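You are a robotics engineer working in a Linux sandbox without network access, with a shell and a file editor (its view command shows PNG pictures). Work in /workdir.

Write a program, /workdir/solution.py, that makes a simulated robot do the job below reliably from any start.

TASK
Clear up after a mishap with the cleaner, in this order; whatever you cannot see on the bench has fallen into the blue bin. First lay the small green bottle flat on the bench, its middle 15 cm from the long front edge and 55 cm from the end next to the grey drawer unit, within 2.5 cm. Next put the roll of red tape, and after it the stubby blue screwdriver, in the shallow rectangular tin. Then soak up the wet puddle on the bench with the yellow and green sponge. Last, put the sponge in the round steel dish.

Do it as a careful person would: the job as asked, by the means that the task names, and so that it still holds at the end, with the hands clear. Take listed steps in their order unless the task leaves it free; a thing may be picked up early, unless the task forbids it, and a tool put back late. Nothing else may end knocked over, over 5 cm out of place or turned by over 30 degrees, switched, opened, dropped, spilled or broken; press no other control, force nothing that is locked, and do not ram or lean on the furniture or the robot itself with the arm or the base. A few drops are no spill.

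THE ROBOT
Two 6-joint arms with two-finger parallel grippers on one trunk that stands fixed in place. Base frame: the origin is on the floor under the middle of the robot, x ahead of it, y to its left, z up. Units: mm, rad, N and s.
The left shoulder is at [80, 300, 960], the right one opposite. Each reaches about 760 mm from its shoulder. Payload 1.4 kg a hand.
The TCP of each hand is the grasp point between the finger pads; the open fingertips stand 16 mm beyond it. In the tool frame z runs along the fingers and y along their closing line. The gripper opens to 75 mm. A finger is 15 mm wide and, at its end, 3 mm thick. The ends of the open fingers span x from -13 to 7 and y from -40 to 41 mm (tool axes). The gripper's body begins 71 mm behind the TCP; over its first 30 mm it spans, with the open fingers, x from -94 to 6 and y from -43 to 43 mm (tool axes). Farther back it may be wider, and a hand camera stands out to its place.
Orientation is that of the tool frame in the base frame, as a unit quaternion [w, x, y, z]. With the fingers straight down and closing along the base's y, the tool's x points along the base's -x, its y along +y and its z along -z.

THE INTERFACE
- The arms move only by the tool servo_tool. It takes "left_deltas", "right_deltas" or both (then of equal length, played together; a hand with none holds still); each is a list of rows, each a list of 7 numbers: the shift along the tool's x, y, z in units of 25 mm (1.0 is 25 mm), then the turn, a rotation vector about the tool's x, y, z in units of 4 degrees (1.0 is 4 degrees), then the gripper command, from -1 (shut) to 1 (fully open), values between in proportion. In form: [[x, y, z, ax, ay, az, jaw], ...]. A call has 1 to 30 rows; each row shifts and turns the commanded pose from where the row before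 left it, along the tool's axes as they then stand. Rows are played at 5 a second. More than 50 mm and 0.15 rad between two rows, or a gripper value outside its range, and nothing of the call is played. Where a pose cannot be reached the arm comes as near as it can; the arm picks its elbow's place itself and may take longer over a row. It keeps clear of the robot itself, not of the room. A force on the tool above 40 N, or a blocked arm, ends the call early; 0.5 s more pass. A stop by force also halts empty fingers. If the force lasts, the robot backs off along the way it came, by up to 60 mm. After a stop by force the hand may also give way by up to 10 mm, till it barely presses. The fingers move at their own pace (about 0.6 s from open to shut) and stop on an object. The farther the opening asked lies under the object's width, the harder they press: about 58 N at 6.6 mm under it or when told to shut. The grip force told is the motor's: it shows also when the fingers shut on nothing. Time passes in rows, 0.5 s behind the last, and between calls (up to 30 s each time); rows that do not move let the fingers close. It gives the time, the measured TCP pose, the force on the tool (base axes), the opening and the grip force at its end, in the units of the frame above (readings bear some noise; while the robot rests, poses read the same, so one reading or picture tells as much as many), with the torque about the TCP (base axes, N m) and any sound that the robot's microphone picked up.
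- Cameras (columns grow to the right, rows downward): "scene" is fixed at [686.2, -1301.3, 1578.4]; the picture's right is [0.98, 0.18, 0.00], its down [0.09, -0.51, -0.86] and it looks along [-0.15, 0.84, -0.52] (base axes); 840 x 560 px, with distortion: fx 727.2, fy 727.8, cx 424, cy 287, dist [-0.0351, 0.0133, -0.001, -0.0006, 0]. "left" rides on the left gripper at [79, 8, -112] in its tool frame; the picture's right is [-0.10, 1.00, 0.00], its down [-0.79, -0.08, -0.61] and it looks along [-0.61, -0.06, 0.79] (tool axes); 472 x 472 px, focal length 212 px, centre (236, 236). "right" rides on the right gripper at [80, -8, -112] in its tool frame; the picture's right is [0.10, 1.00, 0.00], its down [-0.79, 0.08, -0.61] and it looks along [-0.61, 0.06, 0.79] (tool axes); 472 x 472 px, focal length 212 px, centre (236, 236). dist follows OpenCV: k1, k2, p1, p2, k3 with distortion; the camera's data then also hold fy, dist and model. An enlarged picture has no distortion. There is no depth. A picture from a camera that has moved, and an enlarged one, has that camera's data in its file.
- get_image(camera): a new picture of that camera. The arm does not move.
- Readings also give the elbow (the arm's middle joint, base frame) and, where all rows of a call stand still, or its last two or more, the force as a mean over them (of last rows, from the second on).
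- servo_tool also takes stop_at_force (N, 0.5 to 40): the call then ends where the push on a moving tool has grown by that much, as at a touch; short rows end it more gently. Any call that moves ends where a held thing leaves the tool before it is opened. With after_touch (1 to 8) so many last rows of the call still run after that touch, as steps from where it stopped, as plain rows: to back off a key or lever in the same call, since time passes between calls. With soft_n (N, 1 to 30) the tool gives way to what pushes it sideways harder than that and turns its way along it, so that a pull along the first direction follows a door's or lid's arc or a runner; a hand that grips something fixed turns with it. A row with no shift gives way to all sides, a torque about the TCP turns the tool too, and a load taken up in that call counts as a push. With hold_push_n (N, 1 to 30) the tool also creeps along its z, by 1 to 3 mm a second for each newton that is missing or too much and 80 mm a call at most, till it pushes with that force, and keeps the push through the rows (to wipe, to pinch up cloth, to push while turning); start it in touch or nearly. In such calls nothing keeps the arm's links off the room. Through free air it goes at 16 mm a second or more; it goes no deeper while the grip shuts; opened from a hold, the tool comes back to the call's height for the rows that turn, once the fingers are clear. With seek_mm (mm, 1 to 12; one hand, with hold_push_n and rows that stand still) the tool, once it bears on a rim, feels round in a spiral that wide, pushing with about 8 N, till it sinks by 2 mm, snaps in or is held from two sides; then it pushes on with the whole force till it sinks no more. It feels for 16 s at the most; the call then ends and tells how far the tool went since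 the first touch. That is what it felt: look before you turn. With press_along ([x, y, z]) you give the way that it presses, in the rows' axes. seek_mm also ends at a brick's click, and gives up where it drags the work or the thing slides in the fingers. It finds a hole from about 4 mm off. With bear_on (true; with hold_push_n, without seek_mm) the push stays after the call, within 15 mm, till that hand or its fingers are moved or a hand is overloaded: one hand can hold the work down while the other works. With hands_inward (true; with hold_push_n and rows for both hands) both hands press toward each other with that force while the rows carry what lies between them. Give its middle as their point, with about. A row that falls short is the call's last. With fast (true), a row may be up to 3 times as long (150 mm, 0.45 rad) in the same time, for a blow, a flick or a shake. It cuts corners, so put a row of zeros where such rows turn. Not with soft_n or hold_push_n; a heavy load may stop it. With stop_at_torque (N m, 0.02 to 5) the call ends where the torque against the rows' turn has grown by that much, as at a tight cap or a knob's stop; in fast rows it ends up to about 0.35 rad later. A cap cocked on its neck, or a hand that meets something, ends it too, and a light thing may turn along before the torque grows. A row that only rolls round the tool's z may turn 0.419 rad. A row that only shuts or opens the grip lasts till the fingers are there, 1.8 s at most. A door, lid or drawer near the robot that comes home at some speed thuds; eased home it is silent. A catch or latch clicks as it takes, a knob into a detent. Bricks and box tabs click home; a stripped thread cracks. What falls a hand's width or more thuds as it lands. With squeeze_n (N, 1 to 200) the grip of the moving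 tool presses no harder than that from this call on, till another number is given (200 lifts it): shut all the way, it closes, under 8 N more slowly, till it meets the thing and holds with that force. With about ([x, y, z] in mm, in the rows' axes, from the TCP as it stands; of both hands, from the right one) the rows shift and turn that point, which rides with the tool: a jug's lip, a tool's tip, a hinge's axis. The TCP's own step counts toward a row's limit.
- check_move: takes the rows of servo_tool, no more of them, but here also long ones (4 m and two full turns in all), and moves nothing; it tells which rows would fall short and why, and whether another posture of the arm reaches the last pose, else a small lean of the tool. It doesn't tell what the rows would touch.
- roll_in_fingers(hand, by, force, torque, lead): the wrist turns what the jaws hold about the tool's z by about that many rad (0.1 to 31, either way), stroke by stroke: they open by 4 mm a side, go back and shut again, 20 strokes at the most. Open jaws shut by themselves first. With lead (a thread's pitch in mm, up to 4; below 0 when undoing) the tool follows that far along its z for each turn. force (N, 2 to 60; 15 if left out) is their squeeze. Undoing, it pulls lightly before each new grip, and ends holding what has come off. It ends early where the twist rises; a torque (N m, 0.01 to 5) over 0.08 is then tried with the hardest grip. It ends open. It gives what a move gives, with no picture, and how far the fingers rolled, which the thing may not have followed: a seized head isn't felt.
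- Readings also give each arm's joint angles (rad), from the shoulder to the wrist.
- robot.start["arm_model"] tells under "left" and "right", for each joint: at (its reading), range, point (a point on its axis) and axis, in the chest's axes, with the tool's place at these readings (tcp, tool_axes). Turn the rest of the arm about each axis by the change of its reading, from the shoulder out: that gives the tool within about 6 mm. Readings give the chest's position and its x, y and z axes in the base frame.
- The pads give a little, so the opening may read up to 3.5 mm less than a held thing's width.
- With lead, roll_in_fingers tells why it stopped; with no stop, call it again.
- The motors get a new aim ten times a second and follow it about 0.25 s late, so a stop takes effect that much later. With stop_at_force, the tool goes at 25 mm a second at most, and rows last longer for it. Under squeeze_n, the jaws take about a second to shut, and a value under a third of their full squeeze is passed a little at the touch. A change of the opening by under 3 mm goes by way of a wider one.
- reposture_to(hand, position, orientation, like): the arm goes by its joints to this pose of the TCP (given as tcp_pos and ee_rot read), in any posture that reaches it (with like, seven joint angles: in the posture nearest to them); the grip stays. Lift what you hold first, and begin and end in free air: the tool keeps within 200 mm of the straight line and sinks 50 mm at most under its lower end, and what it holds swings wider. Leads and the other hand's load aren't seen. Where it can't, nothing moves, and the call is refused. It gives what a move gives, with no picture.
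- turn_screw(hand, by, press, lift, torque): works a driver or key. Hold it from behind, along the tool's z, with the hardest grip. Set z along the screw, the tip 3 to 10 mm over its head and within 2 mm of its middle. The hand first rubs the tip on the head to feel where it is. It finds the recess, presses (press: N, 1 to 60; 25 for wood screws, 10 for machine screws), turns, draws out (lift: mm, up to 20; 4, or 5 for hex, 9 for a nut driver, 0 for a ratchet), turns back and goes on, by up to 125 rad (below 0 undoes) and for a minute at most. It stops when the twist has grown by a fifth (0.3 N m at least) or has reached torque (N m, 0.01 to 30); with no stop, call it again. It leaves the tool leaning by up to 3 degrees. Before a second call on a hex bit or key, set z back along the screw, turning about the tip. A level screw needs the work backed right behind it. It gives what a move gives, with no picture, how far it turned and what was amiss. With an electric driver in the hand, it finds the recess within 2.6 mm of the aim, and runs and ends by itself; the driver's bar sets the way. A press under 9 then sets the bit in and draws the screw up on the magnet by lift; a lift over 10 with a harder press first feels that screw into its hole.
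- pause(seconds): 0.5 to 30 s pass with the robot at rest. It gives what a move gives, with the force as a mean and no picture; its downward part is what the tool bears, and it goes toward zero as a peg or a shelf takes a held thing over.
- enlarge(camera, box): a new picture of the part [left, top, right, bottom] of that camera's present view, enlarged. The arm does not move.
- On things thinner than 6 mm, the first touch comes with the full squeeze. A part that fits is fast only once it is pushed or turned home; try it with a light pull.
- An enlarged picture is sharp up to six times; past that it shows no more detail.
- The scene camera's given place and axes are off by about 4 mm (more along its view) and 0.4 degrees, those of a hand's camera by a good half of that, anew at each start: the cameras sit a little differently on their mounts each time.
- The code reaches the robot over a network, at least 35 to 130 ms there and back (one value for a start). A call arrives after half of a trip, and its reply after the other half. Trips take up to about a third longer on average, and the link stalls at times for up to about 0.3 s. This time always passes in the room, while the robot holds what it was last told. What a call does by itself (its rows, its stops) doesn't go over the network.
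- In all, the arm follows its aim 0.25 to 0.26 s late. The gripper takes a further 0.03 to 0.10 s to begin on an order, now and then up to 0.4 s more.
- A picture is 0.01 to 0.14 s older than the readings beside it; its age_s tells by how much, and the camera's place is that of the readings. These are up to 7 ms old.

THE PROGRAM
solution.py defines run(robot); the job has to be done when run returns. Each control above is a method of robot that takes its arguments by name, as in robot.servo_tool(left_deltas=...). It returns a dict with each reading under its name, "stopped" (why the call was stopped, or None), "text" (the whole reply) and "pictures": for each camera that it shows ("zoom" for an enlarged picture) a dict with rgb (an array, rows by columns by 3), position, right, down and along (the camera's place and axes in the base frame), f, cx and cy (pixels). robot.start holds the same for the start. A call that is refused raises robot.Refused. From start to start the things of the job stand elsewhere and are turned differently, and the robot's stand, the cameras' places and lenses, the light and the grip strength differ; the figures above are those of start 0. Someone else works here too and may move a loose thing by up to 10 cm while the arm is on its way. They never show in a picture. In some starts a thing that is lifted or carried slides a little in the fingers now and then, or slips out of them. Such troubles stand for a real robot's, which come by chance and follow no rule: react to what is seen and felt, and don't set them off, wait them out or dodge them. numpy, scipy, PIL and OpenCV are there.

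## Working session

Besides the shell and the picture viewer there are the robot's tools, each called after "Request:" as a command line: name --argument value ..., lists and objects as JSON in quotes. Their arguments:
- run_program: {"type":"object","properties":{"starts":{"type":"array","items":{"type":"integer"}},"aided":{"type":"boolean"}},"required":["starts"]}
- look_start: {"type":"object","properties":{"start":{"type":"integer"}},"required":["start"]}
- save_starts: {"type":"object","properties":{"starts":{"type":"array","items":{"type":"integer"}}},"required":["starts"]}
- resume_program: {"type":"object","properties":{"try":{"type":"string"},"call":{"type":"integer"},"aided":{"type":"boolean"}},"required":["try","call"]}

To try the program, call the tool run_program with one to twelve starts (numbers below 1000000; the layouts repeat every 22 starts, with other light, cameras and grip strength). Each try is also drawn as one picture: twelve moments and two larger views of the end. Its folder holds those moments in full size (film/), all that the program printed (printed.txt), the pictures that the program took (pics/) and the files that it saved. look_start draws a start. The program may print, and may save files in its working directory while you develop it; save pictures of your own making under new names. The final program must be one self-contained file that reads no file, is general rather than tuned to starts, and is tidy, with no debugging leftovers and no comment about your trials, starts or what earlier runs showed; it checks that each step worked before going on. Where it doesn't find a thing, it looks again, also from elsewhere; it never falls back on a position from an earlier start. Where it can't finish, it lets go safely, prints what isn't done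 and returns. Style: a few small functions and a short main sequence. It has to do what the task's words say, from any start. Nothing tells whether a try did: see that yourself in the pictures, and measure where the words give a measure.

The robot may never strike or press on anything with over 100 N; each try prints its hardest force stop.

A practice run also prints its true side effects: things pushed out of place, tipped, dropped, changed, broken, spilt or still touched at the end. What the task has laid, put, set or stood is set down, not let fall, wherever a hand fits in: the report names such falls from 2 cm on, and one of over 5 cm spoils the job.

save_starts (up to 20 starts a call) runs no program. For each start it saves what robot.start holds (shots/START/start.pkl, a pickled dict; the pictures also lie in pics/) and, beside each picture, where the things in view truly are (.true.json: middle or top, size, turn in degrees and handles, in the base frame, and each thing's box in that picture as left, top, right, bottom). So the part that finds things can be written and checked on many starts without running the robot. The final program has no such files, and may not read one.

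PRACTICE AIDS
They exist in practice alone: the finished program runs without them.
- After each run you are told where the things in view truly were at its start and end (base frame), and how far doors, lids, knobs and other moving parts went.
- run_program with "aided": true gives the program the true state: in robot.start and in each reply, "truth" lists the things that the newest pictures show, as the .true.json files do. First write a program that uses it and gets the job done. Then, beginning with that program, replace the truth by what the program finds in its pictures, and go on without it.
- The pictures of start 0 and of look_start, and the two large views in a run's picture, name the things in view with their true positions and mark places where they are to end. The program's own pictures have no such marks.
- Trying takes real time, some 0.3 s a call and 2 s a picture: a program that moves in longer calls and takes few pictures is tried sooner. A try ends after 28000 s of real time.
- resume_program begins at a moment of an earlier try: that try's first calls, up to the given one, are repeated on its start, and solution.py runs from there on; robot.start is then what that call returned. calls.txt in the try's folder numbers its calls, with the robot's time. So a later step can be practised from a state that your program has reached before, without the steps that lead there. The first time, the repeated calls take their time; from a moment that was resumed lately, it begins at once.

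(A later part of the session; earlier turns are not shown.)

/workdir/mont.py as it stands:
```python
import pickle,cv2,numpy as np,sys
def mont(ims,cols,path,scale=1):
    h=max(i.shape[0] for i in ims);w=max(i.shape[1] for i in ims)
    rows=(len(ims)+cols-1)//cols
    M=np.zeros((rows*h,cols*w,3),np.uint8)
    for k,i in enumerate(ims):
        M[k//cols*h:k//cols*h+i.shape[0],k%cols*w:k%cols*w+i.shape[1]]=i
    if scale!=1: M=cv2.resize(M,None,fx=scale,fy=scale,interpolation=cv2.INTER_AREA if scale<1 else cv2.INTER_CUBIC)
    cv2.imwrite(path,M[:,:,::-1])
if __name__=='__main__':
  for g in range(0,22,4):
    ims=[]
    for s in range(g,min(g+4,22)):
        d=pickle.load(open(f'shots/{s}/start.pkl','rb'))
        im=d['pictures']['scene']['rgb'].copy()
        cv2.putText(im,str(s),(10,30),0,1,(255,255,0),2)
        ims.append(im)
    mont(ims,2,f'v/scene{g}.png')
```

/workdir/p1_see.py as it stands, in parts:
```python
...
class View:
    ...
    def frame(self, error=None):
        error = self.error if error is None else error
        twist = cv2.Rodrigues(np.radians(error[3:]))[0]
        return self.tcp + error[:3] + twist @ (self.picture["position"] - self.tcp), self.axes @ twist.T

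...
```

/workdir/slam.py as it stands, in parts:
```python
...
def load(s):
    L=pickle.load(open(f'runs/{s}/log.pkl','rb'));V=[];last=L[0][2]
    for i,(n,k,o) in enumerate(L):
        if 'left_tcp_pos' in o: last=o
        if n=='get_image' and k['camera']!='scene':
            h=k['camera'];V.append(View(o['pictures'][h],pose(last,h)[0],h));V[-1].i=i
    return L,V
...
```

```bash
cd /workdir && ls runs runs/010_start0 runs/010_start0/film && cat runs/010_start0/dev.txt | cut -c1-150 | sed -n 60,260p
```

```text
runs:
003_start0
004_start1
004_start16
004_start4
004_start6
004_start7
004_start9
005_start19
006_start1
007_start2
007_start3
007_start8
008_start0
008_start12
008_start17
008_start20
008_start27
008_start33
008_start35
008_start36
008_start7
008_start9
009_start27
010_start0
010_start1

runs/010_start0:
calls.txt
dev.txt
errs.pkl
film
film.png
log.pkl
pics
printed.txt
solution.py

runs/010_start0/film:
00_0s.png
01_19s.png
02_51s.png
03_75s.png
04_93s.png
05_126s.png
06_152s.png
07_193s.png
08_229s.png
09_272s.png
10_342s.png
11_397s.png
 53 move r [ 536. -186.  942.] [ 13.   4. -16.] d [-1.  2.  2.] F [-9. -2. -3.] o 74.9 sp 3
 54 look r [-0.6  1.1  1.8  0.8 -0.7 -1.9] 801 120
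 54 spot bottle 0.79  [ 534. -226.] 105 err [0. 3.] 1 z786 tilt 90
 54 spot blue bin 0.52  [ 570. -176.] 90 err [0. 4.] 0 z802 tilt 0
 54 spot tape 0.85  [ 590. -166.] 0 err [-1.  2.] 0 z773 tilt 0
 54 spot screwdriver 0.50  [ 509. -113.] 268 err [-1.  3.] -2 z780 tilt 0
 54 PLAN bottle 16.5 (5, 0, 22) 0 35 [ 534. -226.  764.  105.   -3.] n 23
 55 jaws r [ 535. -185.  944.] [ 14.   4. -16.] d [0. 0. 0.] F [-3. -1. -1.] o 61.8 sp 3
 56 move r [ 535. -225.  901.] [107.  35.  -1.] d [ 2. -2.  1.] F [ 0.  1. -0.] o 61.8 sp -1
 57 look r [-0.5  1.2  1.8  0.8 -0.8 -1.9] 51 0
 57 confirm bottle 0.39  [ 535. -225.] 104 err [1. 4.] -0 z786 tilt 90
 58 move r [ 534. -222.  835.] [105.  35.   5.] d [-0.  0.  1.] F [-11.   1.   1.] o 61.8 sp 2
 59 look r [-0.5  1.2  1.8  0.8 -0.8 -1.9] 15 0
 59 confirm bottle 0.20 LOW [ 531. -221.] 104 err [-3.  8.] -0 z786 tilt 90
 60 move r [ 531. -219.  813.] [105.  35.   5.] d [ 1. -1. -1.] F [ 0. -0.  2.] o 61.8 sp 12
 61 move r [ 531. -217.  791.] [104.  35.   6.] d [1. 1. 2.] F [-1.  0.  1.] o 61.8 sp 20
 62 jaws r [ 530. -217.  788.] [104.  35.   6.] d [0. 0. 0.] F [ 3. -1.  3.] o 43.1 sp 20
 63 move r [ 531. -220.  815.] [104.  34.   6.] d [ 0. -2. -5.] F [ 3.  0. -3.] o 43.1 sp 7
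 64 move r [ 528. -222.  900.] [107.  36.   0.] d [-3. -2.  0.] F [ 5.  0. -1.] o 43.1 sp -1
 64 PLACE bottle 8.2 [578.  31. 760.   5.  12.] room 58.5
 65 move r [576.  30. 902.] [  3.  16. -35.] d [-4. -0.  2.] F [-1. -0. -0.] o 43.1 sp 1
 66 look r [-3.5 -1.4  0.8  1.  -0.  -1.5] 568 120
 67 move r [578.  29. 841.] [  2.  13. -33.] d [-2. -2. -5.] F [-5. -4. -0.] o 43.1 sp 2
 68 trim r [584.  32. 846.] [  1.  14. -35.] d [3. 1. 1.] F [-2. -1. -2.] o 43.1 sp 3
 69 trim r [580.  30. 845.] [  2.  13. -34.] d [-1.  0. -0.] F [-3. -1. -3.] o 43.1 sp 3
 70 look r [-3.6 -2.4 -0.   0.9 -0.1 -1.6] 328 120
 71 move r [583.  30. 834.] [  1.  14. -34.] d [2. 0. 6.] F [-0.  0.  2.] o 43.1 sp 3
 72 trim r [579.  31. 821.] [  2.  13. -33.] d [-2.  1. -6.] F [-8. -5. -2.] o 43.1 sp 3
 73 trim r [581.  28. 823.] [  1.  13. -33.] d [-0. -3. -4.] F [-1. -0. -2.] o 43.1 sp 3
 74 trim r [583.  34. 833.] [  2.  14. -35.] d [2. 4. 6.] F [13.  9. -2.] o 43.1 sp 2
 75 trim r [580.  29. 825.] [  2.  14. -33.] d [-1. -1. -2.] F [4. 3. 1.] o 43.1 sp 4
 76 move r [580.  32. 797.] [  1.  13. -34.] d [-0.  2.  5.] F [0. 1. 1.] o 43.1 sp 7
 77 trim r [580.  29. 788.] [  1.  13. -33.] d [-1. -1. -5.] F [-6. -3.  1.] o 43.1 sp 7
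 78 trim r [581.  31. 791.] [  2.  13. -34.] d [ 1.  1. -2.] F [ 6.  4. -2.] o 43.1 sp 7
 79 press r [583.  33. 787.] [  2.  14. -35.] d [0. 0. 0.] F [4. 3. 0.] o 43.1 sp 9
 80 jaws r [582.  32. 786.] [  2.  14. -34.] d [0. 0. 0.] F [-2. -1. -1.] o 62.2 sp 8
 81 move r [586.  33. 816.] [  2.  14. -35.] d [ 4.  1. -6.] F [-7. -4. -2.] o 62.2 sp 4
 82 move r [585.  31. 899.] [  1.  16. -38.] d [-1. -2. -1.] F [11.  8. -0.] o 62.2 sp 3
 83 move r [474. -35. 945.] [ 32.   9. -15.] d [1. 1. 5.] F [-8. -4. -4.] o 62.2 sp 3
 84 look r [-1.9  0.6  0.   0.4 -0.5 -2. ] 761 120
 84 spot bottle 0.49  [573.  35.] 6 err [-2.  1.] 0 z782 tilt 90
 84 spot screwdriver 0.44  [ 510. -114.] 263 err [-1.  2.] -5 z780 tilt 0
 85 move r [ 537. -180.  938.] [ 14.   4. -15.] d [ 2. -1. -2.] F [-11.  -3.  -3.] o 62.2 sp -2
 86 look r [-1.1  1.8  2.   0.8 -0.8 -1.9] 751 120
 86 spot tape 0.85  [ 590. -166.] 0 err [-1.  2.] 0 z773 tilt 0
 86 spot blue bin 0.52  [ 570. -176.] 90 err [0. 4.] 0 z802 tilt 0
 86 spot screwdriver 0.50  [ 510. -113.] 265 err [-1.  3.] -3 z780 tilt 0
 86 PLAN tape 19.8 (0, 24, 9.5) 0 25 [ 590. -166.  764.   60.    0.] n 12
 87 jaws r [ 537. -181.  940.] [ 14.   4. -16.] d [0. 0. 0.] F [-5. -0. -1.] o 32.4 sp -1
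 88 move r [ 566. -157.  901.] [ 59.  21. -12.] d [-1.  0.  1.] F [-1.  1. -1.] o 32.4 sp -0
 89 look r [-2.1  1.3  1.7  0.6 -0.2 -1.7] 238 120
 89 confirm tape 0.86  [ 589. -166.] 0 err [-2.  2.] 0 z773 tilt 0
 90 move r [ 567. -156.  828.] [ 60.  22. -12.] d [1. 2. 1.] F [-0.  0.  2.] o 32.4 sp 20
 91 trim r [ 566. -158.  826.] [ 60.  21. -12.] d [-0. -0. -1.] F [2. 1. 2.] o 32.4 sp 21
 92 look r [-2.1  1.3  1.7  0.6 -0.2 -1.7] 0 0
 92 confirm tape 0.82  [ 589. -166.] 0 err [-2.  2.] 0 z773 tilt 0
 93 move r [ 568. -158.  808.] [ 60.  21. -12.] d [ 1. -1.  1.] F [-0.  0.  2.] o 32.4 sp 26
 94 move r [ 564. -157.  783.] [ 60.  22. -12.] d [-2.  1.  1.] F [-1. -0.  2.] o 32.4 sp 33
 95 trim r [ 567. -158.  782.] [ 60.  22. -12.] d [ 1. -1. -0.] F [-7. -2.  2.] o 32.4 sp 31
 96 jaws r [ 569. -158.  782.] [ 60.  22. -13.] d [0. 0. 0.] F [-5. -1.  1.] o 16.7 sp 32
 97 move r [ 562. -157.  808.] [ 60.  22. -12.] d [-4.  1. -4.] F [-9. -3. -3.] o 16.7 sp 29
 98 move r [ 562. -155.  900.] [ 60.  22. -13.] d [-0.  1. -0.] F [-0. -1. -3.] o 16.7 sp 7
 99 move r [ 526. -455.  940.] [-18.  -4. -15.] d [ 1. -1.  0.] F [-3.  1. -2.] o 16.7 sp 1
100 look r [ 1.2  1.8  1.4  1.1 -1.1 -1.7] 1101 120
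100 spot tin 0.31  [ 602. -479.] 82 err [-1.  5.] 2 z776 tilt 0
100 PLACE tape 11.7 [ 587. -504.  762.  352.    0.] room 3.9
101 move r [ 587. -480.  900.] [ -9.  -4. -26.] d [ 1. -1. -0.] F [-14.   6.  -3.] o 16.6 sp -1
102 look r [ 0.1  3.4  2.4  1.4 -1.1 -1.6] 797 120
103 move r [ 587. -480.  840.] [ -8.  -4. -24.] d [ 0. -0. -0.] F [-9.  3.  0.] o 16.6 sp 7
104 look r [ 0.   2.8  2.5  1.3 -1.1 -1.8] 502 120
104 confirm tin 0.42  [ 603. -480.] 80 err [0. 4.] 0 z776 tilt 0
105 move r [ 592. -474.  818.] [-10.  -4. -24.] d [-3.  1. -4.] F [ 1. -1. -1.] o 16.6 sp 8
106 trim r [ 599. -476.  825.] [-10.  -5. -26.] d [ 4. -1.  3.] F [13. -5. -2.] o 16.6 sp 8
107 trim r [ 593. -475.  822.] [-10.  -4. -24.] d [-1. -0. -1.] F [-1.  1. -2.] o 16.6 sp 9
108 move r [ 595. -475.  791.] [-10.  -4. -24.] d [0. 0. 3.] F [-5.  2.  1.] o 16.6 sp 12
109 trim r [ 594. -476.  785.] [-10.  -4. -24.] d [-1. -0. -3.] F [ 4. -0.  1.] o 16.6 sp 12
110 move r [ 587. -481.  785.] [-10.  -4. -24.] d [-0. -1. -2.] F [ 8. -3. -2.] o 16.6 sp 18
111 press r [ 589. -483.  783.] [-10.  -4. -25.] d [0. 0. 0.] F [ 3. -1.  2.] o 16.6 sp 18
112 jaws r [ 589. -483.  783.] [-10.  -4. -25.] d [0. 0. 0.] F [ 2. -1.  0.] o 32.6 sp 18
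113 move r [ 589. -483.  810.] [-10.  -4. -25.] d [-0. -0. -8.] F [-1.  0. -2.] o 32.6 sp 14
114 move r [ 589. -482.  901.] [-10.  -5. -28.] d [0. 1. 1.] F [ 7. -3.  2.] o 32.6 sp 4
115 move r [ 516. -477.  942.] [-21.  -6. -15.] d [-1. -0.  2.] F [12. -4.  2.] o 32.6 sp 3
116 look r [ 1.8  2.4  0.7  1.1 -1.2 -1.6] 1216 120
116 spot tape 0.67  [ 591. -501.] 0 err [2. 2.] 0 z773 tilt 0
116 spot tin 0.49  [ 601. -480.] 80 err [-1.  4.] 0 z776 tilt 0
117 move r [ 513. -110.  942.] [ 23.   6. -14.] d [3. 3. 2.] F [-11.  -4.  -4.] o 32.6 sp -8
118 look r [-1.3  1.3  1.7  0.6 -0.7 -1.9] 753 120
118 spot screwdriver 0.58  [ 509. -113.] 265 err [-2.  3.] -3 z780 tilt 0
118 spot blue bin 0.47  [ 566. -179.] 90 err [-4.  1.] 0 z802 tilt 0
118 spot bottle 0.34 LOW [586.  37.] 6 err [11.  3.] 0 z782 tilt 90
118 PLAN screwdriver 62.4 (2, 0, 16.5) 180 40 [ 509. -113.  764.  265.   15.] n 11
119 jaws r [ 513. -111.  943.] [ 23.   5. -14.] d [0. 0. 0.] F [-6. -3. -2.] o 47.3 sp -9
120 move r [ 511. -124.  906.] [81. 42.  3.] d [ 1. -4.  6.] F [11.  1.  1.] o 47.3 sp 2
121 look r [-1.3  1.3  1.7  0.6 -0.7 -1.9] 0 0
121 confirm screwdriver 0.42  [ 512. -102.] 268 err [ 1. 14.] 0 z780 tilt 0
122 move r [ 510. -108.  824.] [84. 42. 10.] d [-3.  1. -7.] F [-1. -0.  2.] o 47.3 sp 6
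123 trim r [ 514. -109.  832.] [84. 42.  9.] d [ 1. -1.  1.] F [ 4.  2. -0.] o 47.3 sp 2
124 look r [-1.3  1.3  1.7  0.6 -0.7 -1.9] 0 0
124 confirm screwdriver 0.44  [ 510. -110.] 272 err [-1.  6.] 4 z780 tilt 0
125 move r [ 512. -115.  811.] [87. 41. 11.] d [0. 1. 0.] F [-6. -1.  2.] o 47.3 sp 3
126 move r [ 514. -116.  788.] [87. 41. 12.] d [3. 1. 2.] F [-6.  0.  2.] o 47.3 sp 5
127 trim r [ 513. -115.  788.] [87. 41. 12.] d [2. 1. 2.] F [2. 0. 3.] o 47.3 sp 4
128 trim r [ 513. -116.  788.] [87. 41. 12.] d [2. 1. 2.] F [-3.  0.  2.] o 47.3 sp 4
129 trim r [ 513. -115.  788.] [87. 41. 12.] d [2. 1. 2.] F [8. 1. 5.] o 47.3 sp 5
130 trim r [ 512. -115.  787.] [87. 41. 12.] d [1. 2. 2.] F [-1. -0.  5.] o 47.3 sp 5
131 jaws r [ 511. -115.  786.] [86. 41. 13.] d [0. 0. 0.] F [-4. -1.  3.] o 34.4 sp 3
132 move r [ 506. -123.  799.] [87. 39. 13.] d [ -6.  -6. -16.] F [11.  1. -2.] o 34.4 sp 0
133 move r [ 504. -123.  900.] [90. 42.  6.] d [-2. -1. -0.] F [ 2. -0. -2.] o 34.4 sp -2
134 move r [ 531. -454.  936.] [-17.  -3. -16.] d [ 6.  0. -4.] F [-12.   4.  -4.] o 34.4 sp -3
135 look r [ 1.   2.2  1.7  1.  -1.2 -1.7] 1171 120
135 spot tin 0.37  [ 601. -479.] 82 err [-1.  5.] 2 z776 tilt 0
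135 PLACE screwdriver 41.7 [ 625. -461.  762.  142.    0.] room 0.5
136 move r [ 618. -457.  907.] [-38. -24. -30.] d [-2.  1.  7.] F [ 7. -2.  0.] o 34.4 sp 20
137 look r [-0.8  2.6  1.6  1.5 -1.5 -1.4] 626 120
138 move r [ 618. -457.  836.] [-38. -24. -30.] d [-1.  1. -7.] F [-4. -0.  0.] o 34.4 sp 34
139 trim r [ 620. -457.  839.] [-39. -25. -30.] d [-0. -0. -5.] F [13. -3. -2.] o 34.4 sp 34
140 trim r [ 620. -457.  844.] [-39. -25. -30.] d [-0.  1.  0.] F [ 5. -0. -2.] o 34.4 sp 35
141 look r [-1.7  2.3  1.2  1.7 -1.4 -1.5] 186 120
141 confirm tin 0.42  [ 602. -480.] 80 err [0. 4.] 0 z776 tilt 0
142 move r [ 624. -459.  832.] [-40. -26. -31.] d [ 3. -0.  6.] F [-2. -1.  2.] o 34.4 sp 37
143 trim r [ 622. -459.  825.] [-40. -26. -31.] d [ 0. -0. -1.] F [-5.  1.  1.] o 34.4 sp 38
144 move r [ 624. -460.  804.] [-40. -26. -31.] d [ 3. -1. 14.] F [-6.  2.  4.] o 34.3 sp 42
145 trim r [ 624. -457.  789.] [-40. -25. -31.] d [ 3.  2. -2.] F [-6.  1.  5.] o 33.6 sp 42
146 trim r [ 623. -461.  790.] [-40. -26. -31.] d [ 2. -2. -1.] F [ 7. -1.  0.] o 33.6 sp 42
147 trim r [ 623. -458.  790.] [-40. -26. -31.] d [ 2.  0. -0.] F [ 3. -1.  0.] o 33.6 sp 43
148 press r [ 621. -459.  787.] [-40. -26. -31.] d [0. 0. 0.] F [ 6. -2.  2.] o 33.6 sp 45
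149 jaws r [ 621. -459.  786.] [-40. -26. -31.] d [0. 0. 0.] F [-1. -0.  3.] o 46.5 sp 45
150 move r [ 617. -458.  802.] [-40. -26. -29.] d [ -3.   1. -18.] F [ 4. -1. -2.] o 46.6 sp 41
151 move r [ 617. -459.  899.] [-39. -26. -30.] d [-1. -1. -1.] F [10. -1. -1.] o 46.6 sp 22
152 move r [ 531. -437.  938.] [-16.  -5. -17.] d [-0. -2. -2.] F [ 8. -2.  3.] o 46.6 sp 6
153 look r [ 0.6  2.3  1.3  1.  -1.2 -1.7] 1204 120
153 spot screwdriver 0.29  [ 634. -479.] 130 err [ 10. -12.] -9 z789 tilt 16
153 spot tin 0.44  [ 602. -480.] 82 err [-1.  4.] 0 z776 tilt 0
153 spot tape 0.65  [ 588. -508.] 0 err [1. 2.] 0 z773 tilt 0
153 PLAN screwdriver 68.6 (2, 0, 16.5) 180 50 [ 634. -479.  762.  130.    9.] n 7
154 jaws r [ 533. -438.  938.] [-17.  -6. -17.] d [0. 0. 0.] F [ 4. -1. -1.] o 46.6 sp 6
155 move r [ 629. -473.  903.] [-53. -33. -36.] d [0. 1. 3.] F [ 4. -1.  2.] o 46.6 sp 48
156 look r [-1.8  2.1  2.1  1.7 -1.7 -1.2] 337 120
156 confirm screwdriver 0.14 LOW [ 630. -486.] 120 err [  6. -19.] -19 z789 tilt 16
157 move r [ 622. -479.  824.] [-64. -40. -30.] d [-4.  1. -4.] F [-7.  1.  1.] o 46.6 sp 57
158 trim r [ 629. -481.  831.] [-65. -40. -31.] d [ 3. -1.  3.] F [ 5. -1.  0.] o 46.6 sp 55
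159 trim r [ 627. -480.  828.] [-64. -40. -31.] d [1. 0. 0.] F [ 6. -1.  0.] o 46.6 sp 56
160 look r [-2.3  2.5  2.2  1.8 -2.  -0.9] 29 25
160 confirm screwdriver 0.20 LOW [ 635. -499.] 122 err [ 11. -32.] -18 z789 tilt 16
161 move r [ 627. -493.  807.] [-62. -39. -31.] d [-4.  0. -1.] F [-7.  2.  2.] o 46.6 sp 53
162 trim r [ 631. -494.  810.] [-63. -39. -32.] d [ 0. -1.  2.] F [-5.  2.  1.] o 46.6 sp 53
163 move r [ 640. -493.  794.] [-63. -40. -34.] d [ 9.  0. 11.] F [-6.  0.  3.] o 46.5 sp 52
164 trim r [ 639. -496.  794.] [-63. -40. -33.] d [ 8. -3. 11.] F [ 1. -0.  7.] o 46.5 sp 52
165 trim r [ 639. -495.  793.] [-63. -41. -34.] d [ 8. -2. 10.] F [ 3. -0.  5.] o 46.3 sp 53
166 trim r [ 639. -495.  792.] [-63. -41. -34.] d [ 8. -2.  9.] F [-1.  1.  5.] o 46.7 sp 54
167 trim r [ 638. -495.  792.] [-63. -41. -34.] d [ 7. -2.  9.] F [ 5. -0.  7.] o 46.3 sp 56
168 jaws r [ 632. -494.  789.] [-62. -41. -33.] d [0. 0. 0.] F [ 2. -0.  7.] o 4.2 sp 57
168 PRINT the screwdriver is not in the hand
170 jaws r [ 637. -495.  792.] [-63. -41. -34.] d [0. 0. 0.] F [ 4. -1.  6.] o 46.9 sp 56
171 move r [ 621. -490.  849.] [-60. -37. -26.] d [-16.   5. -51.] F [10. -1. -2.] o 47.4 sp 30
172 move r [ 619. -489.  896.] [-60. -37. -26.] d [-2.  1. -4.] F [-2.  0. -3.] o 47.4 sp 20
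173 move r [ 522. -464.  941.] [-20.  -6. -17.] d [-1. -3.  1.] F [10. -3.  2.] o 47.4 sp 5
174 look r [ 1.1  2.1  0.8  1.  -1.3 -1.7] 1214 120
174 spot screwdriver 0.31  [ 578. -475.] 177 err [14.  3.] -3 z787 tilt 37
174 spot tin 0.45  [ 559. -495.] 122 err [0. 3.] -1 z776 tilt 0
174 spot tape 0.79  [ 567. -525.] 0 err [1. 2.] 0 z773 tilt 0
174 PLAN screwdriver 65.3 (2, 0, 16.5) 180 25 [ 578. -475.  762.  177.    0.] n 9
175 jaws r [ 526. -464.  939.] [-20.  -7. -16.] d [0. 0. 0.] F [ 6. -2.  1.] o 47.4 sp 5
176 move r [ 572. -473.  901.] [ -3.  -1. -25.] d [-2.  1.  1.] F [-8.  4. -1.] o 47.4 sp 4
177 look r [ 0.1  3.1  2.   1.2 -1.  -1.7] 978 120
177 confirm screwdriver 0.31  [ 577. -475.] 176 err [13.  3.] -4 z787 tilt 37
178 move r [ 574. -476.  832.] [ -5.  -2. -25.] d [ 1. -2.  2.] F [ 1. -0.  2.] o 47.4 sp 22
179 trim r [ 573. -474.  827.] [ -4.  -2. -24.] d [ 0.  1. -3.] F [-4.  1.  1.] o 47.4 sp 22
180 trim r [ 572. -476.  828.] [ -5.  -2. -24.] d [-1. -2. -1.] F [10. -3. -2.] o 47.4 sp 22
181 look r [-0.5  3.6  1.1  1.3 -0.9 -1.6] 478 120
181 confirm screwdriver 0.27 LOW [ 583. -477.] 174 err [19.  1.] -6 z787 tilt 37
182 move r [ 580. -475.  815.] [ -6.  -2. -25.] d [2. 1. 5.] F [-2. -0.  2.] o 47.4 sp 22
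183 trim r [ 577. -477.  810.] [ -6.  -2. -25.] d [-1. -1. -0.] F [-0.  1.  2.] o 47.4 sp 24
184 move r [ 587. -477.  807.] [ -6.  -3. -27.] d [ 8. -1. 22.] F [ 1. -0. 10.] o 47.4 sp 25
185 PRINT the right arm was stopped: stopped in row 1 (right hand): the held thing left the tool; the commanded pose is now the measured one
187 jaws r [ 594. -480.  806.] [ -6.  -4. -29.] d [0. 0. 0.] F [-2.  1.  0.] o 46.9 sp 26
188 move r [ 595. -481.  905.] [ -6.  -4. -30.] d [ 1. -1.  5.] F [ 4. -1. -2.] o 46.9 sp 4
189 move r [ 523. -458.  939.] [-18.  -5. -16.] d [-1. -1. -1.] F [13. -5.  3.] o 46.9 sp 4
190 look r [ 1.   0.3  0.7  1.1 -1.1 -1.9] 1210 120
190 spot screwdriver 0.27 LOW [ 592. -465.] 177 err [16.  5.] -4 z782 tilt 43
191 move r [ 538. -185.  942.] [ 13.   4. -15.] d [1. 1. 2.] F [-2. -0. -0.] o 46.9 sp 0
192 look r [-0.8  0.9  1.7  0.7 -0.7 -1.9] 761 120
192 spot screwdriver 0.16 LOW [550. -97.] 12 err [-26. 373.] -170 z782 tilt 43
193 move r [ 478. -562.  944.] [-32.  -9. -13.] d [ 3. -3.  4.] F [ 3. -1.  1.] o 46.9 sp -4
194 look r [ 1.9  1.4  0.3  1.  -1.5 -1.8] 1151 120
194 spot screwdriver 0.26 LOW [ 590. -463.] 187 err [14.  7.] 6 z782 tilt 43
195 move r [ 544. -383.  942.] [ -9.  -2. -15.] d [1. 2. 2.] F [2. 1. 1.] o 46.9 sp -5
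196 look r [ 0.2  1.5  2.   1.  -1.2 -1.9] 998 120
196 spot screwdriver 0.30  [ 591. -465.] 177 err [15.  4.] -4 z782 tilt 43
196 spot tin 0.34  [ 574. -484.] 125 err [1. 4.] 1 z776 tilt 0
196 spot tape 0.78  [ 581. -517.] 0 err [1. 1.] 0 z773 tilt 0
197 move r [ 414. -430.  980.] [-20.  -3.  -7.] d [ 2. -2.  0.] F [ 6. -2.  2.] o 46.9 sp -5
198 move l [508. 501. 939.] [ 24.   7. -16.] d [ 1. -0. -1.] F [-12.  -5.  -4.] o 75.0 sp 1
199 look l [-1.2  1.3  1.3 -0.1 -2.2 -1.6] 678 120
199 spot sponge 0.91  [520. 507.] 17 err [-4. -2.] -0 z776 tilt None
199 PLAN sponge 3.9 (-15, 0, 16) 0 15 [520. 507. 760.  17.   0.] n 25
200 jaws l [510. 500. 940.] [ 24.   7. -16.] d [0. 0. 0.] F [ 0. -0.  2.] o 75.0 sp 2
201 move l [504. 499. 900.] [ 17.   4. -14.] d [ 0. -3.  0.] F [4. 1. 2.] o 75.0 sp 9
202 look l [-0.3  1.1  1.2 -0.1 -2.2 -1.5] 623 120
202 confirm sponge 0.91  [520. 507.] 17 err [-4. -2.] -0 z776 tilt None
203 move l [503. 504. 826.] [ 17.   4. -14.] d [-1.  2.  1.] F [ 2. -0.  3.] o 75.0 sp 31
```

View /workdir/runs/010_start0/film.png

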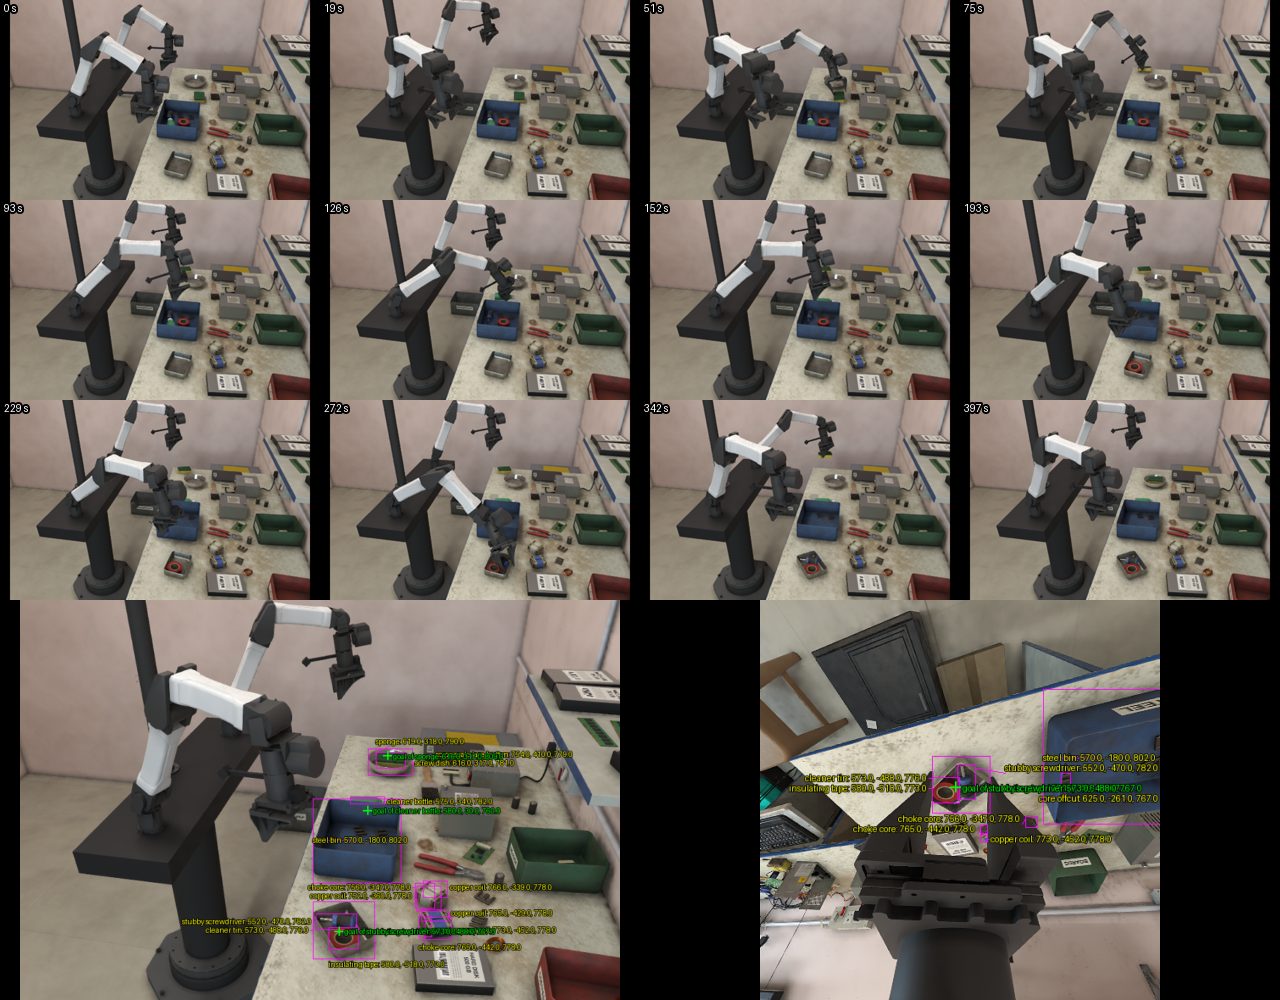

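```bash
cd /workdir && cat runs/010_start0/dev.txt | cut -c1-150 | sed -n 261,400p; cat show.py
```

```text
204 trim l [504. 502. 825.] [ 17.   4. -14.] d [-0. -1. -0.] F [-0.  0.  2.] o 75.0 sp 31
205 look l [-0.9  3.   1.7 -0.  -2.2 -1.3] 348 120
205 confirm sponge 0.90  [520. 507.] 17 err [-4. -2.] -0 z776 tilt None
206 move l [504. 503. 806.] [ 17.   4. -14.] d [0. 1. 0.] F [3. 2. 2.] o 75.0 sp 35
207 move l [503. 502. 780.] [ 17.   4. -14.] d [-1. -0. -1.] F [-4. -1.  2.] o 75.0 sp 42
208 jaws l [504. 502. 780.] [ 17.   4. -14.] d [0. 0. 0.] F [-0.  0.  2.] o 48.1 sp 41
209 move l [505. 503. 809.] [ 17.   5. -15.] d [ 1.  1. -2.] F [ 0.  0. -3.] o 45.6 sp 38
210 move l [504. 503. 902.] [ 17.   5. -15.] d [-0. -0.  2.] F [9. 5. 1.] o 45.6 sp 14
211 move l [484. 119. 901.] [ 10.   2. -14.] d [ 1. -0.  1.] F [-7.  4. -1.] o 45.6 sp 28
212 look l [ 0.3  0.4  0.6 -1.2 -1.3 -1.3] 810 120
213 move l [482. 126. 799.] [ 10.   3. -14.] d [ 0.  2. -0.] F [ 1. -1.  1.] o 45.6 sp 64
214 trim l [482. 123. 798.] [ 10.   3. -14.] d [-1. -0. -0.] F [-1.  1.  1.] o 45.6 sp 64
215 press l [483. 122. 777.] [ 10.   3. -15.] d [0. 0. 0.] F [-1.  1.  5.] o 45.5 sp 68
216 move l [480. 124. 788.] [ 10.   3. -14.] d [ -3.   2. -15.] F [-2.  1. -2.] o 45.5 sp 69
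217 move l [485.  92. 800.] [ 10.   3. -15.] d [-0. -0.  1.] F [-9.  5.  0.] o 45.5 sp 52
218 press l [488.  90. 778.] [ 10.   2. -16.] d [0. 0. 0.] F [-1.  1.  6.] o 45.6 sp 55
219 move l [485.  92. 786.] [ 10.   3. -14.] d [ -3.   2. -16.] F [-0. -0. -3.] o 45.5 sp 51
220 move l [479. 148. 800.] [ 10.   3. -14.] d [ 0. -1.  1.] F [ 5. -2. -2.] o 45.5 sp 77
221 press l [484. 147. 777.] [ 10.   2. -16.] d [0. 0. 0.] F [-1. -0.  5.] o 45.5 sp 84
222 move l [481. 148. 789.] [ 10.   3. -14.] d [ -3.   2. -14.] F [-2.  0. -1.] o 45.5 sp 76
223 move l [481. 148. 892.] [ 10.   3. -13.] d [ 0. -0. -8.] F [ 1. -1. -3.] o 45.5 sp 40
224 move l [515. 115. 910.] [-22.  -5. -14.] d [ 1. -1.  0.] F [ 7. -3.  2.] o 45.5 sp 4
225 look l [ 0.9  0.3  0.2 -1.1 -1.5 -1.2] 767 120
225 wet 0
226 move l [550. 315. 942.] [  1.   1. -17.] d [-0. -1.  2.] F [6. 0. 1.] o 45.5 sp -2
227 look l [-0.7  0.3  1.1 -0.6 -1.8 -1.4] 1215 120
227 spot dish 0.35  [612. 317.] 0 err [-4.  0.] 0 z781 tilt 0
227 PLACE sponge 30.3 [612. 317. 762.   0.   0.] room 22.0
228 move l [593. 318. 894.] [  0.   0. -22.] d [-2.  1. -6.] F [-11.  -0.  -2.] o 45.5 sp -1
229 look l [-1.1  0.7  2.3 -0.4 -1.9 -1.5] 866 120
230 move l [601. 316. 850.] [ -0.   0. -21.] d [ 5. -1.  8.] F [5. 1. 0.] o 45.5 sp -1
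231 trim l [594. 318. 841.] [  0.   0. -19.] d [-1.  1. -2.] F [-7. -0.  1.] o 45.5 sp 0
232 trim l [600. 316. 846.] [ -0.   0. -20.] d [ 4. -1.  4.] F [10. -0.  0.] o 45.5 sp -0
233 trim l [594. 318. 842.] [  0.   0. -19.] d [-2.  1. -1.] F [ 2. -0. -0.] o 45.5 sp 1
234 trim l [597. 316. 843.] [ -0.   0. -19.] d [ 1. -1.  0.] F [-8. -0. -1.] o 45.5 sp -1
235 look l [-0.6  1.7  2.  -0.5 -1.9 -1.4] 691 120
235 confirm dish 0.45  [612. 317.] 0 err [-4.  0.] 0 z781 tilt 0
236 move l [594. 317. 824.] [ -0.   0. -18.] d [-2. -0. -0.] F [-9.  1.  2.] o 45.5 sp 3
237 move l [596. 319. 794.] [  0.   0. -17.] d [0. 2. 4.] F [6. 0. 3.] o 45.4 sp 2
238 trim l [596. 316. 793.] [ -0.   0. -17.] d [ 0. -1.  3.] F [-7.  0.  2.] o 45.4 sp 1
239 trim l [597. 317. 792.] [  0.   0. -17.] d [1. 0. 2.] F [-4.  0.  4.] o 45.4 sp 1
240 press l [597. 317. 792.] [  0.   0. -17.] d [0. 0. 0.] F [-4. -0.  5.] o 45.4 sp 1
241 jaws l [599. 316. 791.] [  0.  -0. -17.] d [0. 0. 0.] F [-1. -0.  5.] o 75.0 sp -0
242 move l [598. 315. 815.] [ -0.  -0. -18.] d [ -1.  -1. -11.] F [ 1.  0. -2.] o 75.0 sp 1
243 move l [597. 316. 898.] [ -0.   1. -23.] d [-0.  0. -2.] F [-9.  1. -3.] o 75.0 sp 1
244 move l [551. 316. 939.] [  2.   0. -17.] d [ 1.  1. -1.] F [15.  1.  3.] o 75.0 sp 2
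245 look l [ 0.2  0.   0.7 -0.6 -1.9 -1.6] 1218 120
245 spot sponge 0.72  [623. 318.] 0 err [4. 0.] 0 z790 tilt None
245 spot dish 0.47  [612. 317.] 0 err [-4.  0.] 0 z781 tilt 0
246 move l [414. 429. 985.] [20.  3. -8.] d [1. 1. 5.] F [7. 3. 2.] o 75.0 sp -8
246 cpu 66
import sys,pickle,cv2
from mont import mont
L=pickle.load(open(f'runs/{sys.argv[1]}/log.pkl','rb'))
idx=[i for i,(n,k,o) in enumerate(L) if n=='get_image']
a=sys.argv[2]
if ':' in a: lo,hi=map(int,a.split(':')); sel=[i for i in idx if lo<=i<=hi]
else: sel=list(map(int,a.split(',')))
ims=[]
for i in sel:
    im=L[i][2]['pictures'][L[i][1]['camera']]['rgb'][:330].copy();cv2.putText(im,str(i),(5,22),0,.7,(255,255,0),2);ims.append(im)
mont(ims,int(sys.argv[3]) if len(sys.argv)>3 else 4,'v/show.png',float(sys.argv[4]) if len(sys.argv)>4 else 0.8);print(sel)
```

```bash
cd /workdir && cat > crop.py <<'E'
import sys,pickle,cv2,numpy as np
from mont import mont
# crop.py run  i:x,y,z,half ...   (crop round a world point, as read)
L=pickle.load(open(f'runs/{sys.argv[1]}/log.pkl','rb'))
ims=[]
for a in sys.argv[2:]:
    i,p=a.split(':');i=int(i);x,y,z,h=map(float,p.split(','))
    P=L[i][2]['pictures'][L[i][1]['camera']]
    q=(np.array([x,y,z])-P['position'])@np.array([P['right'],P['down'],P['along']]).T
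    u,v=q[:2]/q[2]*P['f']+236;r=h/q[2]*P['f']
    M=np.array([[200/r,0,200-u*200/r],[0,200/r,200-v*200/r]])
    im=cv2.warpAffine(P['rgb'],M,(400,400),flags=cv2.INTER_CUBIC);cv2.putText(im,str(i),(5,22),0,.7,(255,255,0),2);ims.append(im)
mont(ims,min(len(ims),4),'v/show.png',1.0)
E
python3 crop.py 010_start0 116:602,-480,780,100 141:602,-480,780,100 153:602,-480,780,100 174:560,-495,780,100 190:574,-484,780,100 225:500,120,760,120 227:612,317,780,110 245:612,317,780,110
```

```text
(no output)
```

View /workdir/v/show.png

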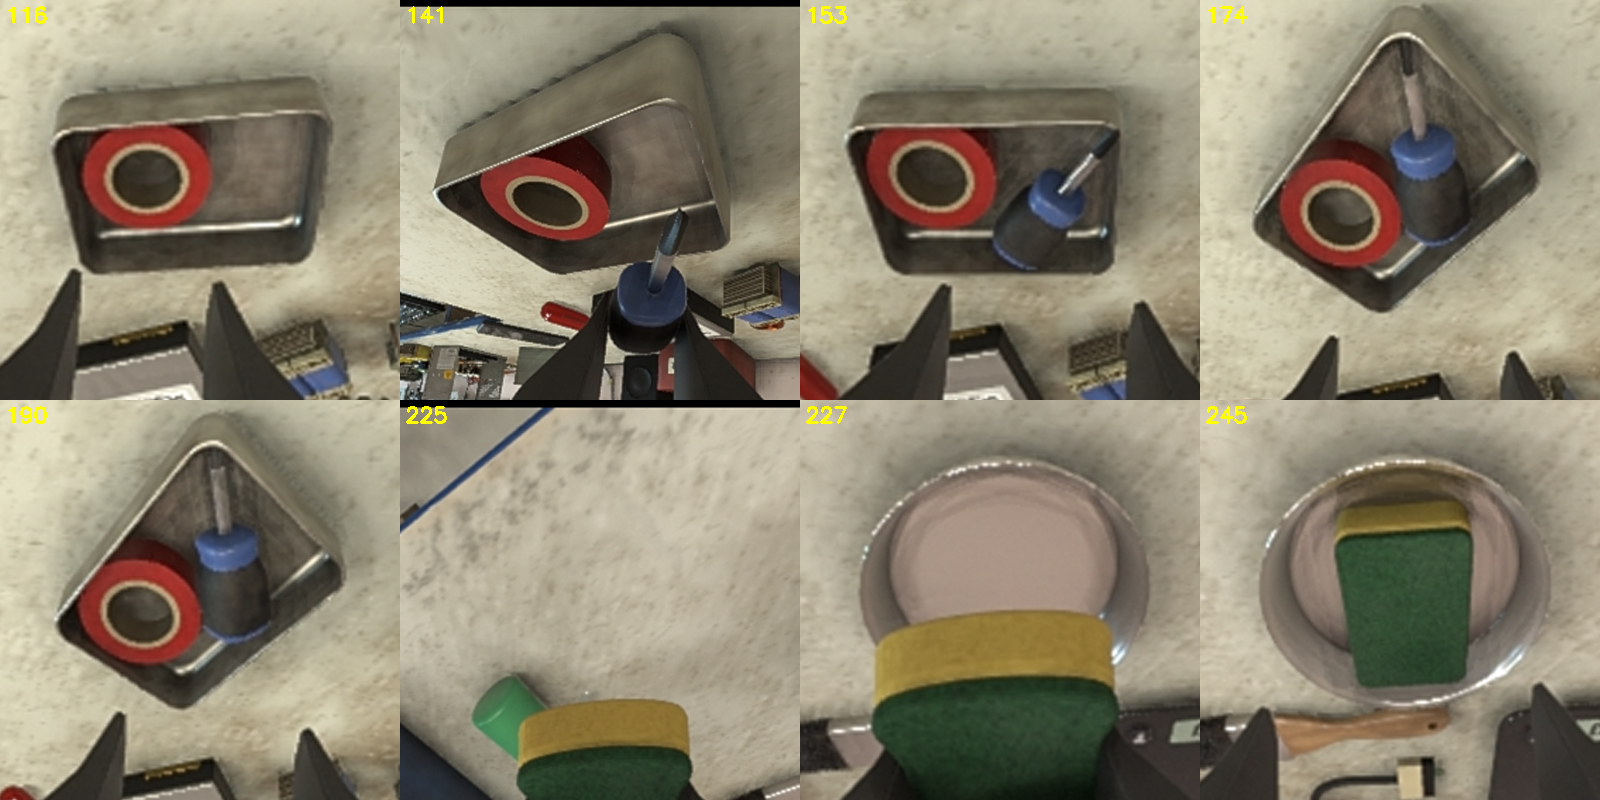

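```bash
cd /workdir && cat off.py t12.py; grep -n "tape" runs/010_start1/dev.txt | cut -c1-140; awk '/PLAN tape/,/PLAN screwdriver/' runs/010_start1/dev.txt | cut -c1-130
```

```text
"""offline harness"""
import pickle,sys,os,time,types,json,glob,builtins
import numpy as np
from mont import mont
src=open('p1_see.py').read()+open('p2_move.py').read()+open('p3_task.py').read()+open('dev.py').read().split('_print=print')[0]
exec(compile(src,'sol','exec'),globals())
def raw(run):
    L=pickle.load(open(f'runs/{run}/log.pkl','rb'));last=L[0][2];out=[];T=truth(last.get('truth',[]))
    for i,(n,k,o) in enumerate(L):
        if 'left_tcp_pos' in o: last=o
        T={**T,**truth(o.get('truth') or [])}
        if n=='get_image':
            h=k['camera'];p=np.array(last[h+'_tcp_pos'],float);A=Rotation.from_quat(np.roll(last[h+'_ee_rot'],-1)).as_matrix()
            out.append(types.SimpleNamespace(i=i,side=h,picture=o['pictures'][h],tcp=p,axes=A,bodies=[b@A.T+p for b in hand_bodies(last[h+'_opening'])[:3]],T=T))
    return out
def rgb_top(v,pts):
    px=v.project(pts).astype(np.float32)
    return cv2.remap(v.picture['rgb'],px,None,cv2.INTER_LINEAR),cv2.remap(v.free,px,None,cv2.INTER_LINEAR)
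def layout(s):
    T={}
    for f in glob.glob(f'shots/{s}/pics/*.true.json'):
        t=json.load(open(f));T.update(truth(t if isinstance(t,list) else t['things']))
    B=T[BIN][0]*[1,1,0]
    rel={BOTTLE:([-36,-49],104),TAPE:([21,12],0),DRIVER:([-60,64],-90)}
    for th in THINGS:
        c,yaw=(B[:2]+rel[th][0],rel[th][1]) if th in rel else T[th][:2]
        th.pose=(np.array([c[0],c[1],764. if th in rel else 760.]),yaw)
    EDGES[:]=[(np.array([1.,0,0]),B[0]-140),(np.array([0,-1.,0]),-(B[1]+760))]
    robot=types.SimpleNamespace(start=pickle.load(open(f'shots/{s}/start.pkl','rb')))
    g=grid(B+[-69,302,0],42,2,760).reshape(-1,3);puddle=g[np.linalg.norm((g-B-[-69,302,760])/[27,41,1],axis=1)<1]
    return Arm(robot,'left'),Arm(robot,'right'),B,puddle
exec(open('off.py').read())
def margins(arm,hold,st):
    tcp,axes=hold.hand(st[None]);a,b=arm.spare_reach(tcp,axes);g=[gaps([bd],tcp,axes,walls(hold.thing))[0] for bd in hand_bodies(hold.grip.opening)]
    low=(np.vstack(hand_bodies(hold.grip.opening))@axes[0,2]).min()+tcp[0,2]-st[2]
    return 'r%.0f/%.0f g%.0f%s l%.0f'%(a[0],b[0],min(g),'ffbc'[np.argmin(g)],low)
def run_errand(e):
    t=time.time();hold,st=e.plan();c,pl=e.best_place(hold,*e.best_spots())
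    line.append('%s x%d f%d p%d roll%d %s > roll%d y%.0f %s room%.0f'%(e.thing.name[:3],hold.grip.point[0],hold.flip,hold.pitch,st[4],margins(e.arm,hold,st),pl[4],pl[3]%360,margins(e.arm,hold,pl),room(e.thing,pl[None,:4])[0])+' t%.0f'%(time.time()-t))
    e.thing.pose=pl[:3],pl[3]
for s in range(int(sys.argv[1]),22,2):
    left,right,B,puddle=layout(s);line=[]
    clear_sponge_away(left,puddle);lay_bottle(right,puddle);tin_tape(right);tin_driver(right)
    print(s,B[:2],' | '.join(line),flush=True)
50: 42 spot tape 0.88  [ 544. -169.] 0 err [ 3. -1.] 0 z773 tilt 0
88: 72 spot tape 0.88  [ 544. -169.] 0 err [ 3. -1.] 0 z773 tilt 0
91: 72 PLAN tape 11.7 (0, 24, 9.5) 180 5 [ 544. -169.  764.  100.    0.] n 12
95: 75 confirm tape 0.85  [ 543. -170.] 0 err [ 2. -2.] 0 z773 tilt 0
99: 78 confirm tape 0.76  [ 543. -170.] 0 err [ 2. -2.] 0 z773 tilt 0
109: 86 PLACE tape 9.5 [ 482. -471.  762.  236.    0.] room 4.2
126:101 spot tape 0.84  [ 496. -469.] 0 err [ 3. -6.] 0 z773 tilt 0
173:135 spot tape 0.79  [ 497. -470.] 0 err [ 3. -7.] 0 z773 tilt 0
 72 PLAN tape 11.7 (0, 24, 9.5) 180 5 [ 544. -169.  764.  100.    0.] n 12
 73 jaws r [ 534. -170.  943.] [ 15.   4. -12.] d [0. 0. 0.] F [-5. -2. -2.] o 32.2 sp 0
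 74 move r [ 522. -170.  900.] [-79.  -5.  -0.] d [1. 2. 0.] F [13.  4.  1.] o 32.2 sp 1
 75 look r [-1.5 -5.9 -3.8 -0.5  4.9  1.2] 298 71
 75 confirm tape 0.85  [ 543. -170.] 0 err [ 2. -2.] 0 z773 tilt 0
 76 move r [ 520. -174.  831.] [-80.  -5.  -0.] d [ 1. -1.  3.] F [ 0. -1.  2.] o 32.2 sp 47
 77 trim r [ 519. -172.  827.] [-80.  -5.  -0.] d [-0.  1. -1.] F [1. 0. 2.] o 32.2 sp 49
 78 look r [-1.6 -5.6 -3.3 -0.4  4.7  1.2] 61 16
 78 confirm tape 0.76  [ 543. -170.] 0 err [ 2. -2.] 0 z773 tilt 0
 79 move r [ 518. -174.  808.] [-80.  -5.  -1.] d [-2. -1. -0.] F [-5. -1.  3.] o 32.2 sp 56
 80 move r [ 522. -172.  783.] [-80.  -5.  -1.] d [ 2.  1. -1.] F [2. 0. 2.] o 32.2 sp 59
 81 trim r [ 519. -174.  783.] [-80.  -5.  -1.] d [ 0. -1. -0.] F [ 6.  2. -0.] o 32.2 sp 60
 82 jaws r [ 517. -176.  783.] [-80.  -5.  -0.] d [0. 0. 0.] F [ 5.  1. -1.] o 16.0 sp 61
 83 move r [ 520. -172.  810.] [-80.  -5.  -1.] d [ 1.  1. -3.] F [ 1. -1. -4.] o 16.0 sp 54
 84 move r [ 518. -173.  900.] [-80.  -5.  -1.] d [-2. -0. -0.] F [ 1.  0. -3.] o 16.0 sp 12
 85 move r [ 511. -477.  942.] [-23.  -4. -10.] d [ 1. -1.  2.] F [-4.  2. -2.] o 15.9 sp 4
 86 look r [-1.4  4.  -7.1  2.9  4.5  1.4] 1120 120
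 86 spot tin 0.42  [ 511. -477.] 146 err [ 1. -6.] 0 z776 tilt 0
 86 PLACE tape 9.5 [ 482. -471.  762.  236.    0.] room 4.2
 87 move r [ 501. -484.  898.] [56.  4. -2.] d [-1.  1. -2.] F [13. -3.  1.] o 15.9 sp 4
 88 look r [ 0.5  2.7 -8.1  3.2  4.4  1.3] 691 120
 89 move r [ 501. -486.  841.] [57.  4. -2.] d [-1. -1. -0.] F [ 2. -0.  0.] o 15.8 sp 39
 90 look r [ 0.9  4.  -7.1  3.2  4.3  1.4] 506 120
 90 confirm tin 0.38  [ 512. -478.] 145 err [ 2. -7.] -1 z776 tilt 0
 91 move r [ 512. -484.  823.] [55.  4. -3.] d [ 1.  0. -0.] F [-10.   4.  -1.] o 15.8 sp 36
 92 move r [ 512. -485.  793.] [55.  4. -3.] d [ 1. -1.  5.] F [ 1. -0.  1.] o 15.8 sp 43
 93 trim r [ 510. -485.  786.] [55.  4. -3.] d [-1. -0. -2.] F [ 0. -1.  2.] o 15.8 sp 45
 94 move r [ 503. -485.  785.] [55.  4. -2.] d [ 0.  1. -2.] F [ 6. -1. -2.] o 15.8 sp 48
 95 trim r [ 502. -485.  788.] [55.  4. -2.] d [-0.  1.  0.] F [-1.  1. -2.] o 15.8 sp 50
 96 press r [ 507. -488.  785.] [55.  4. -4.] d [0. 0. 0.] F [-5.  3.  1.] o 15.8 sp 51
 97 jaws r [ 507. -488.  785.] [55.  3. -4.] d [0. 0. 0.] F [1. 1. 0.] o 31.7 sp 51
 98 move r [ 506. -487.  811.] [55.  4. -3.] d [-2.  1. -9.] F [-1.  1. -2.] o 31.7 sp 43
 99 move r [ 506. -486.  903.] [55.  3. -4.] d [-0.  2.  3.] F [-2.  1. -2.] o 31.7 sp 9
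100 move r [ 482. -472.  936.] [-21.  -2.  -7.] d [-2. -1. -4.] F [ 6. -2.  1.] o 31.7 sp 10
101 look r [-0.4  5.  -6.   3.3  4.4  1.5] 1157 120
101 spot tape 0.84  [ 496. -469.] 0 err [ 3. -6.] 0 z773 tilt 0
101 spot tin 0.39  [ 511. -477.] 146 err [ 1. -6.] -0 z776 tilt 0
102 move r [ 468. -116.  942.] [24.  3. -7.] d [ 6. -1.  2.] F [-9. -5. -3.] o 31.7 sp 17
103 look r [  1.  -10.7  -2.4  -1.8   4.4   1.1] 627 120
103 spot screwdriver 0.58  [ 461. -115.] 268 err [1. 1.] -1 z780 tilt 0
103 spot blue bin 0.61  [ 523. -182.] 90 err [ 3. -2.] 0 z802 tilt 0
103 spot bottle 0.26 LOW [545.  43.] 20 err [14.  5.] 0 z782 tilt 90
103 PLAN screwdriver 49.5 (2, 0, 16.5) 180 25 [ 461. -115.  764.  268.   18.] n 13
```

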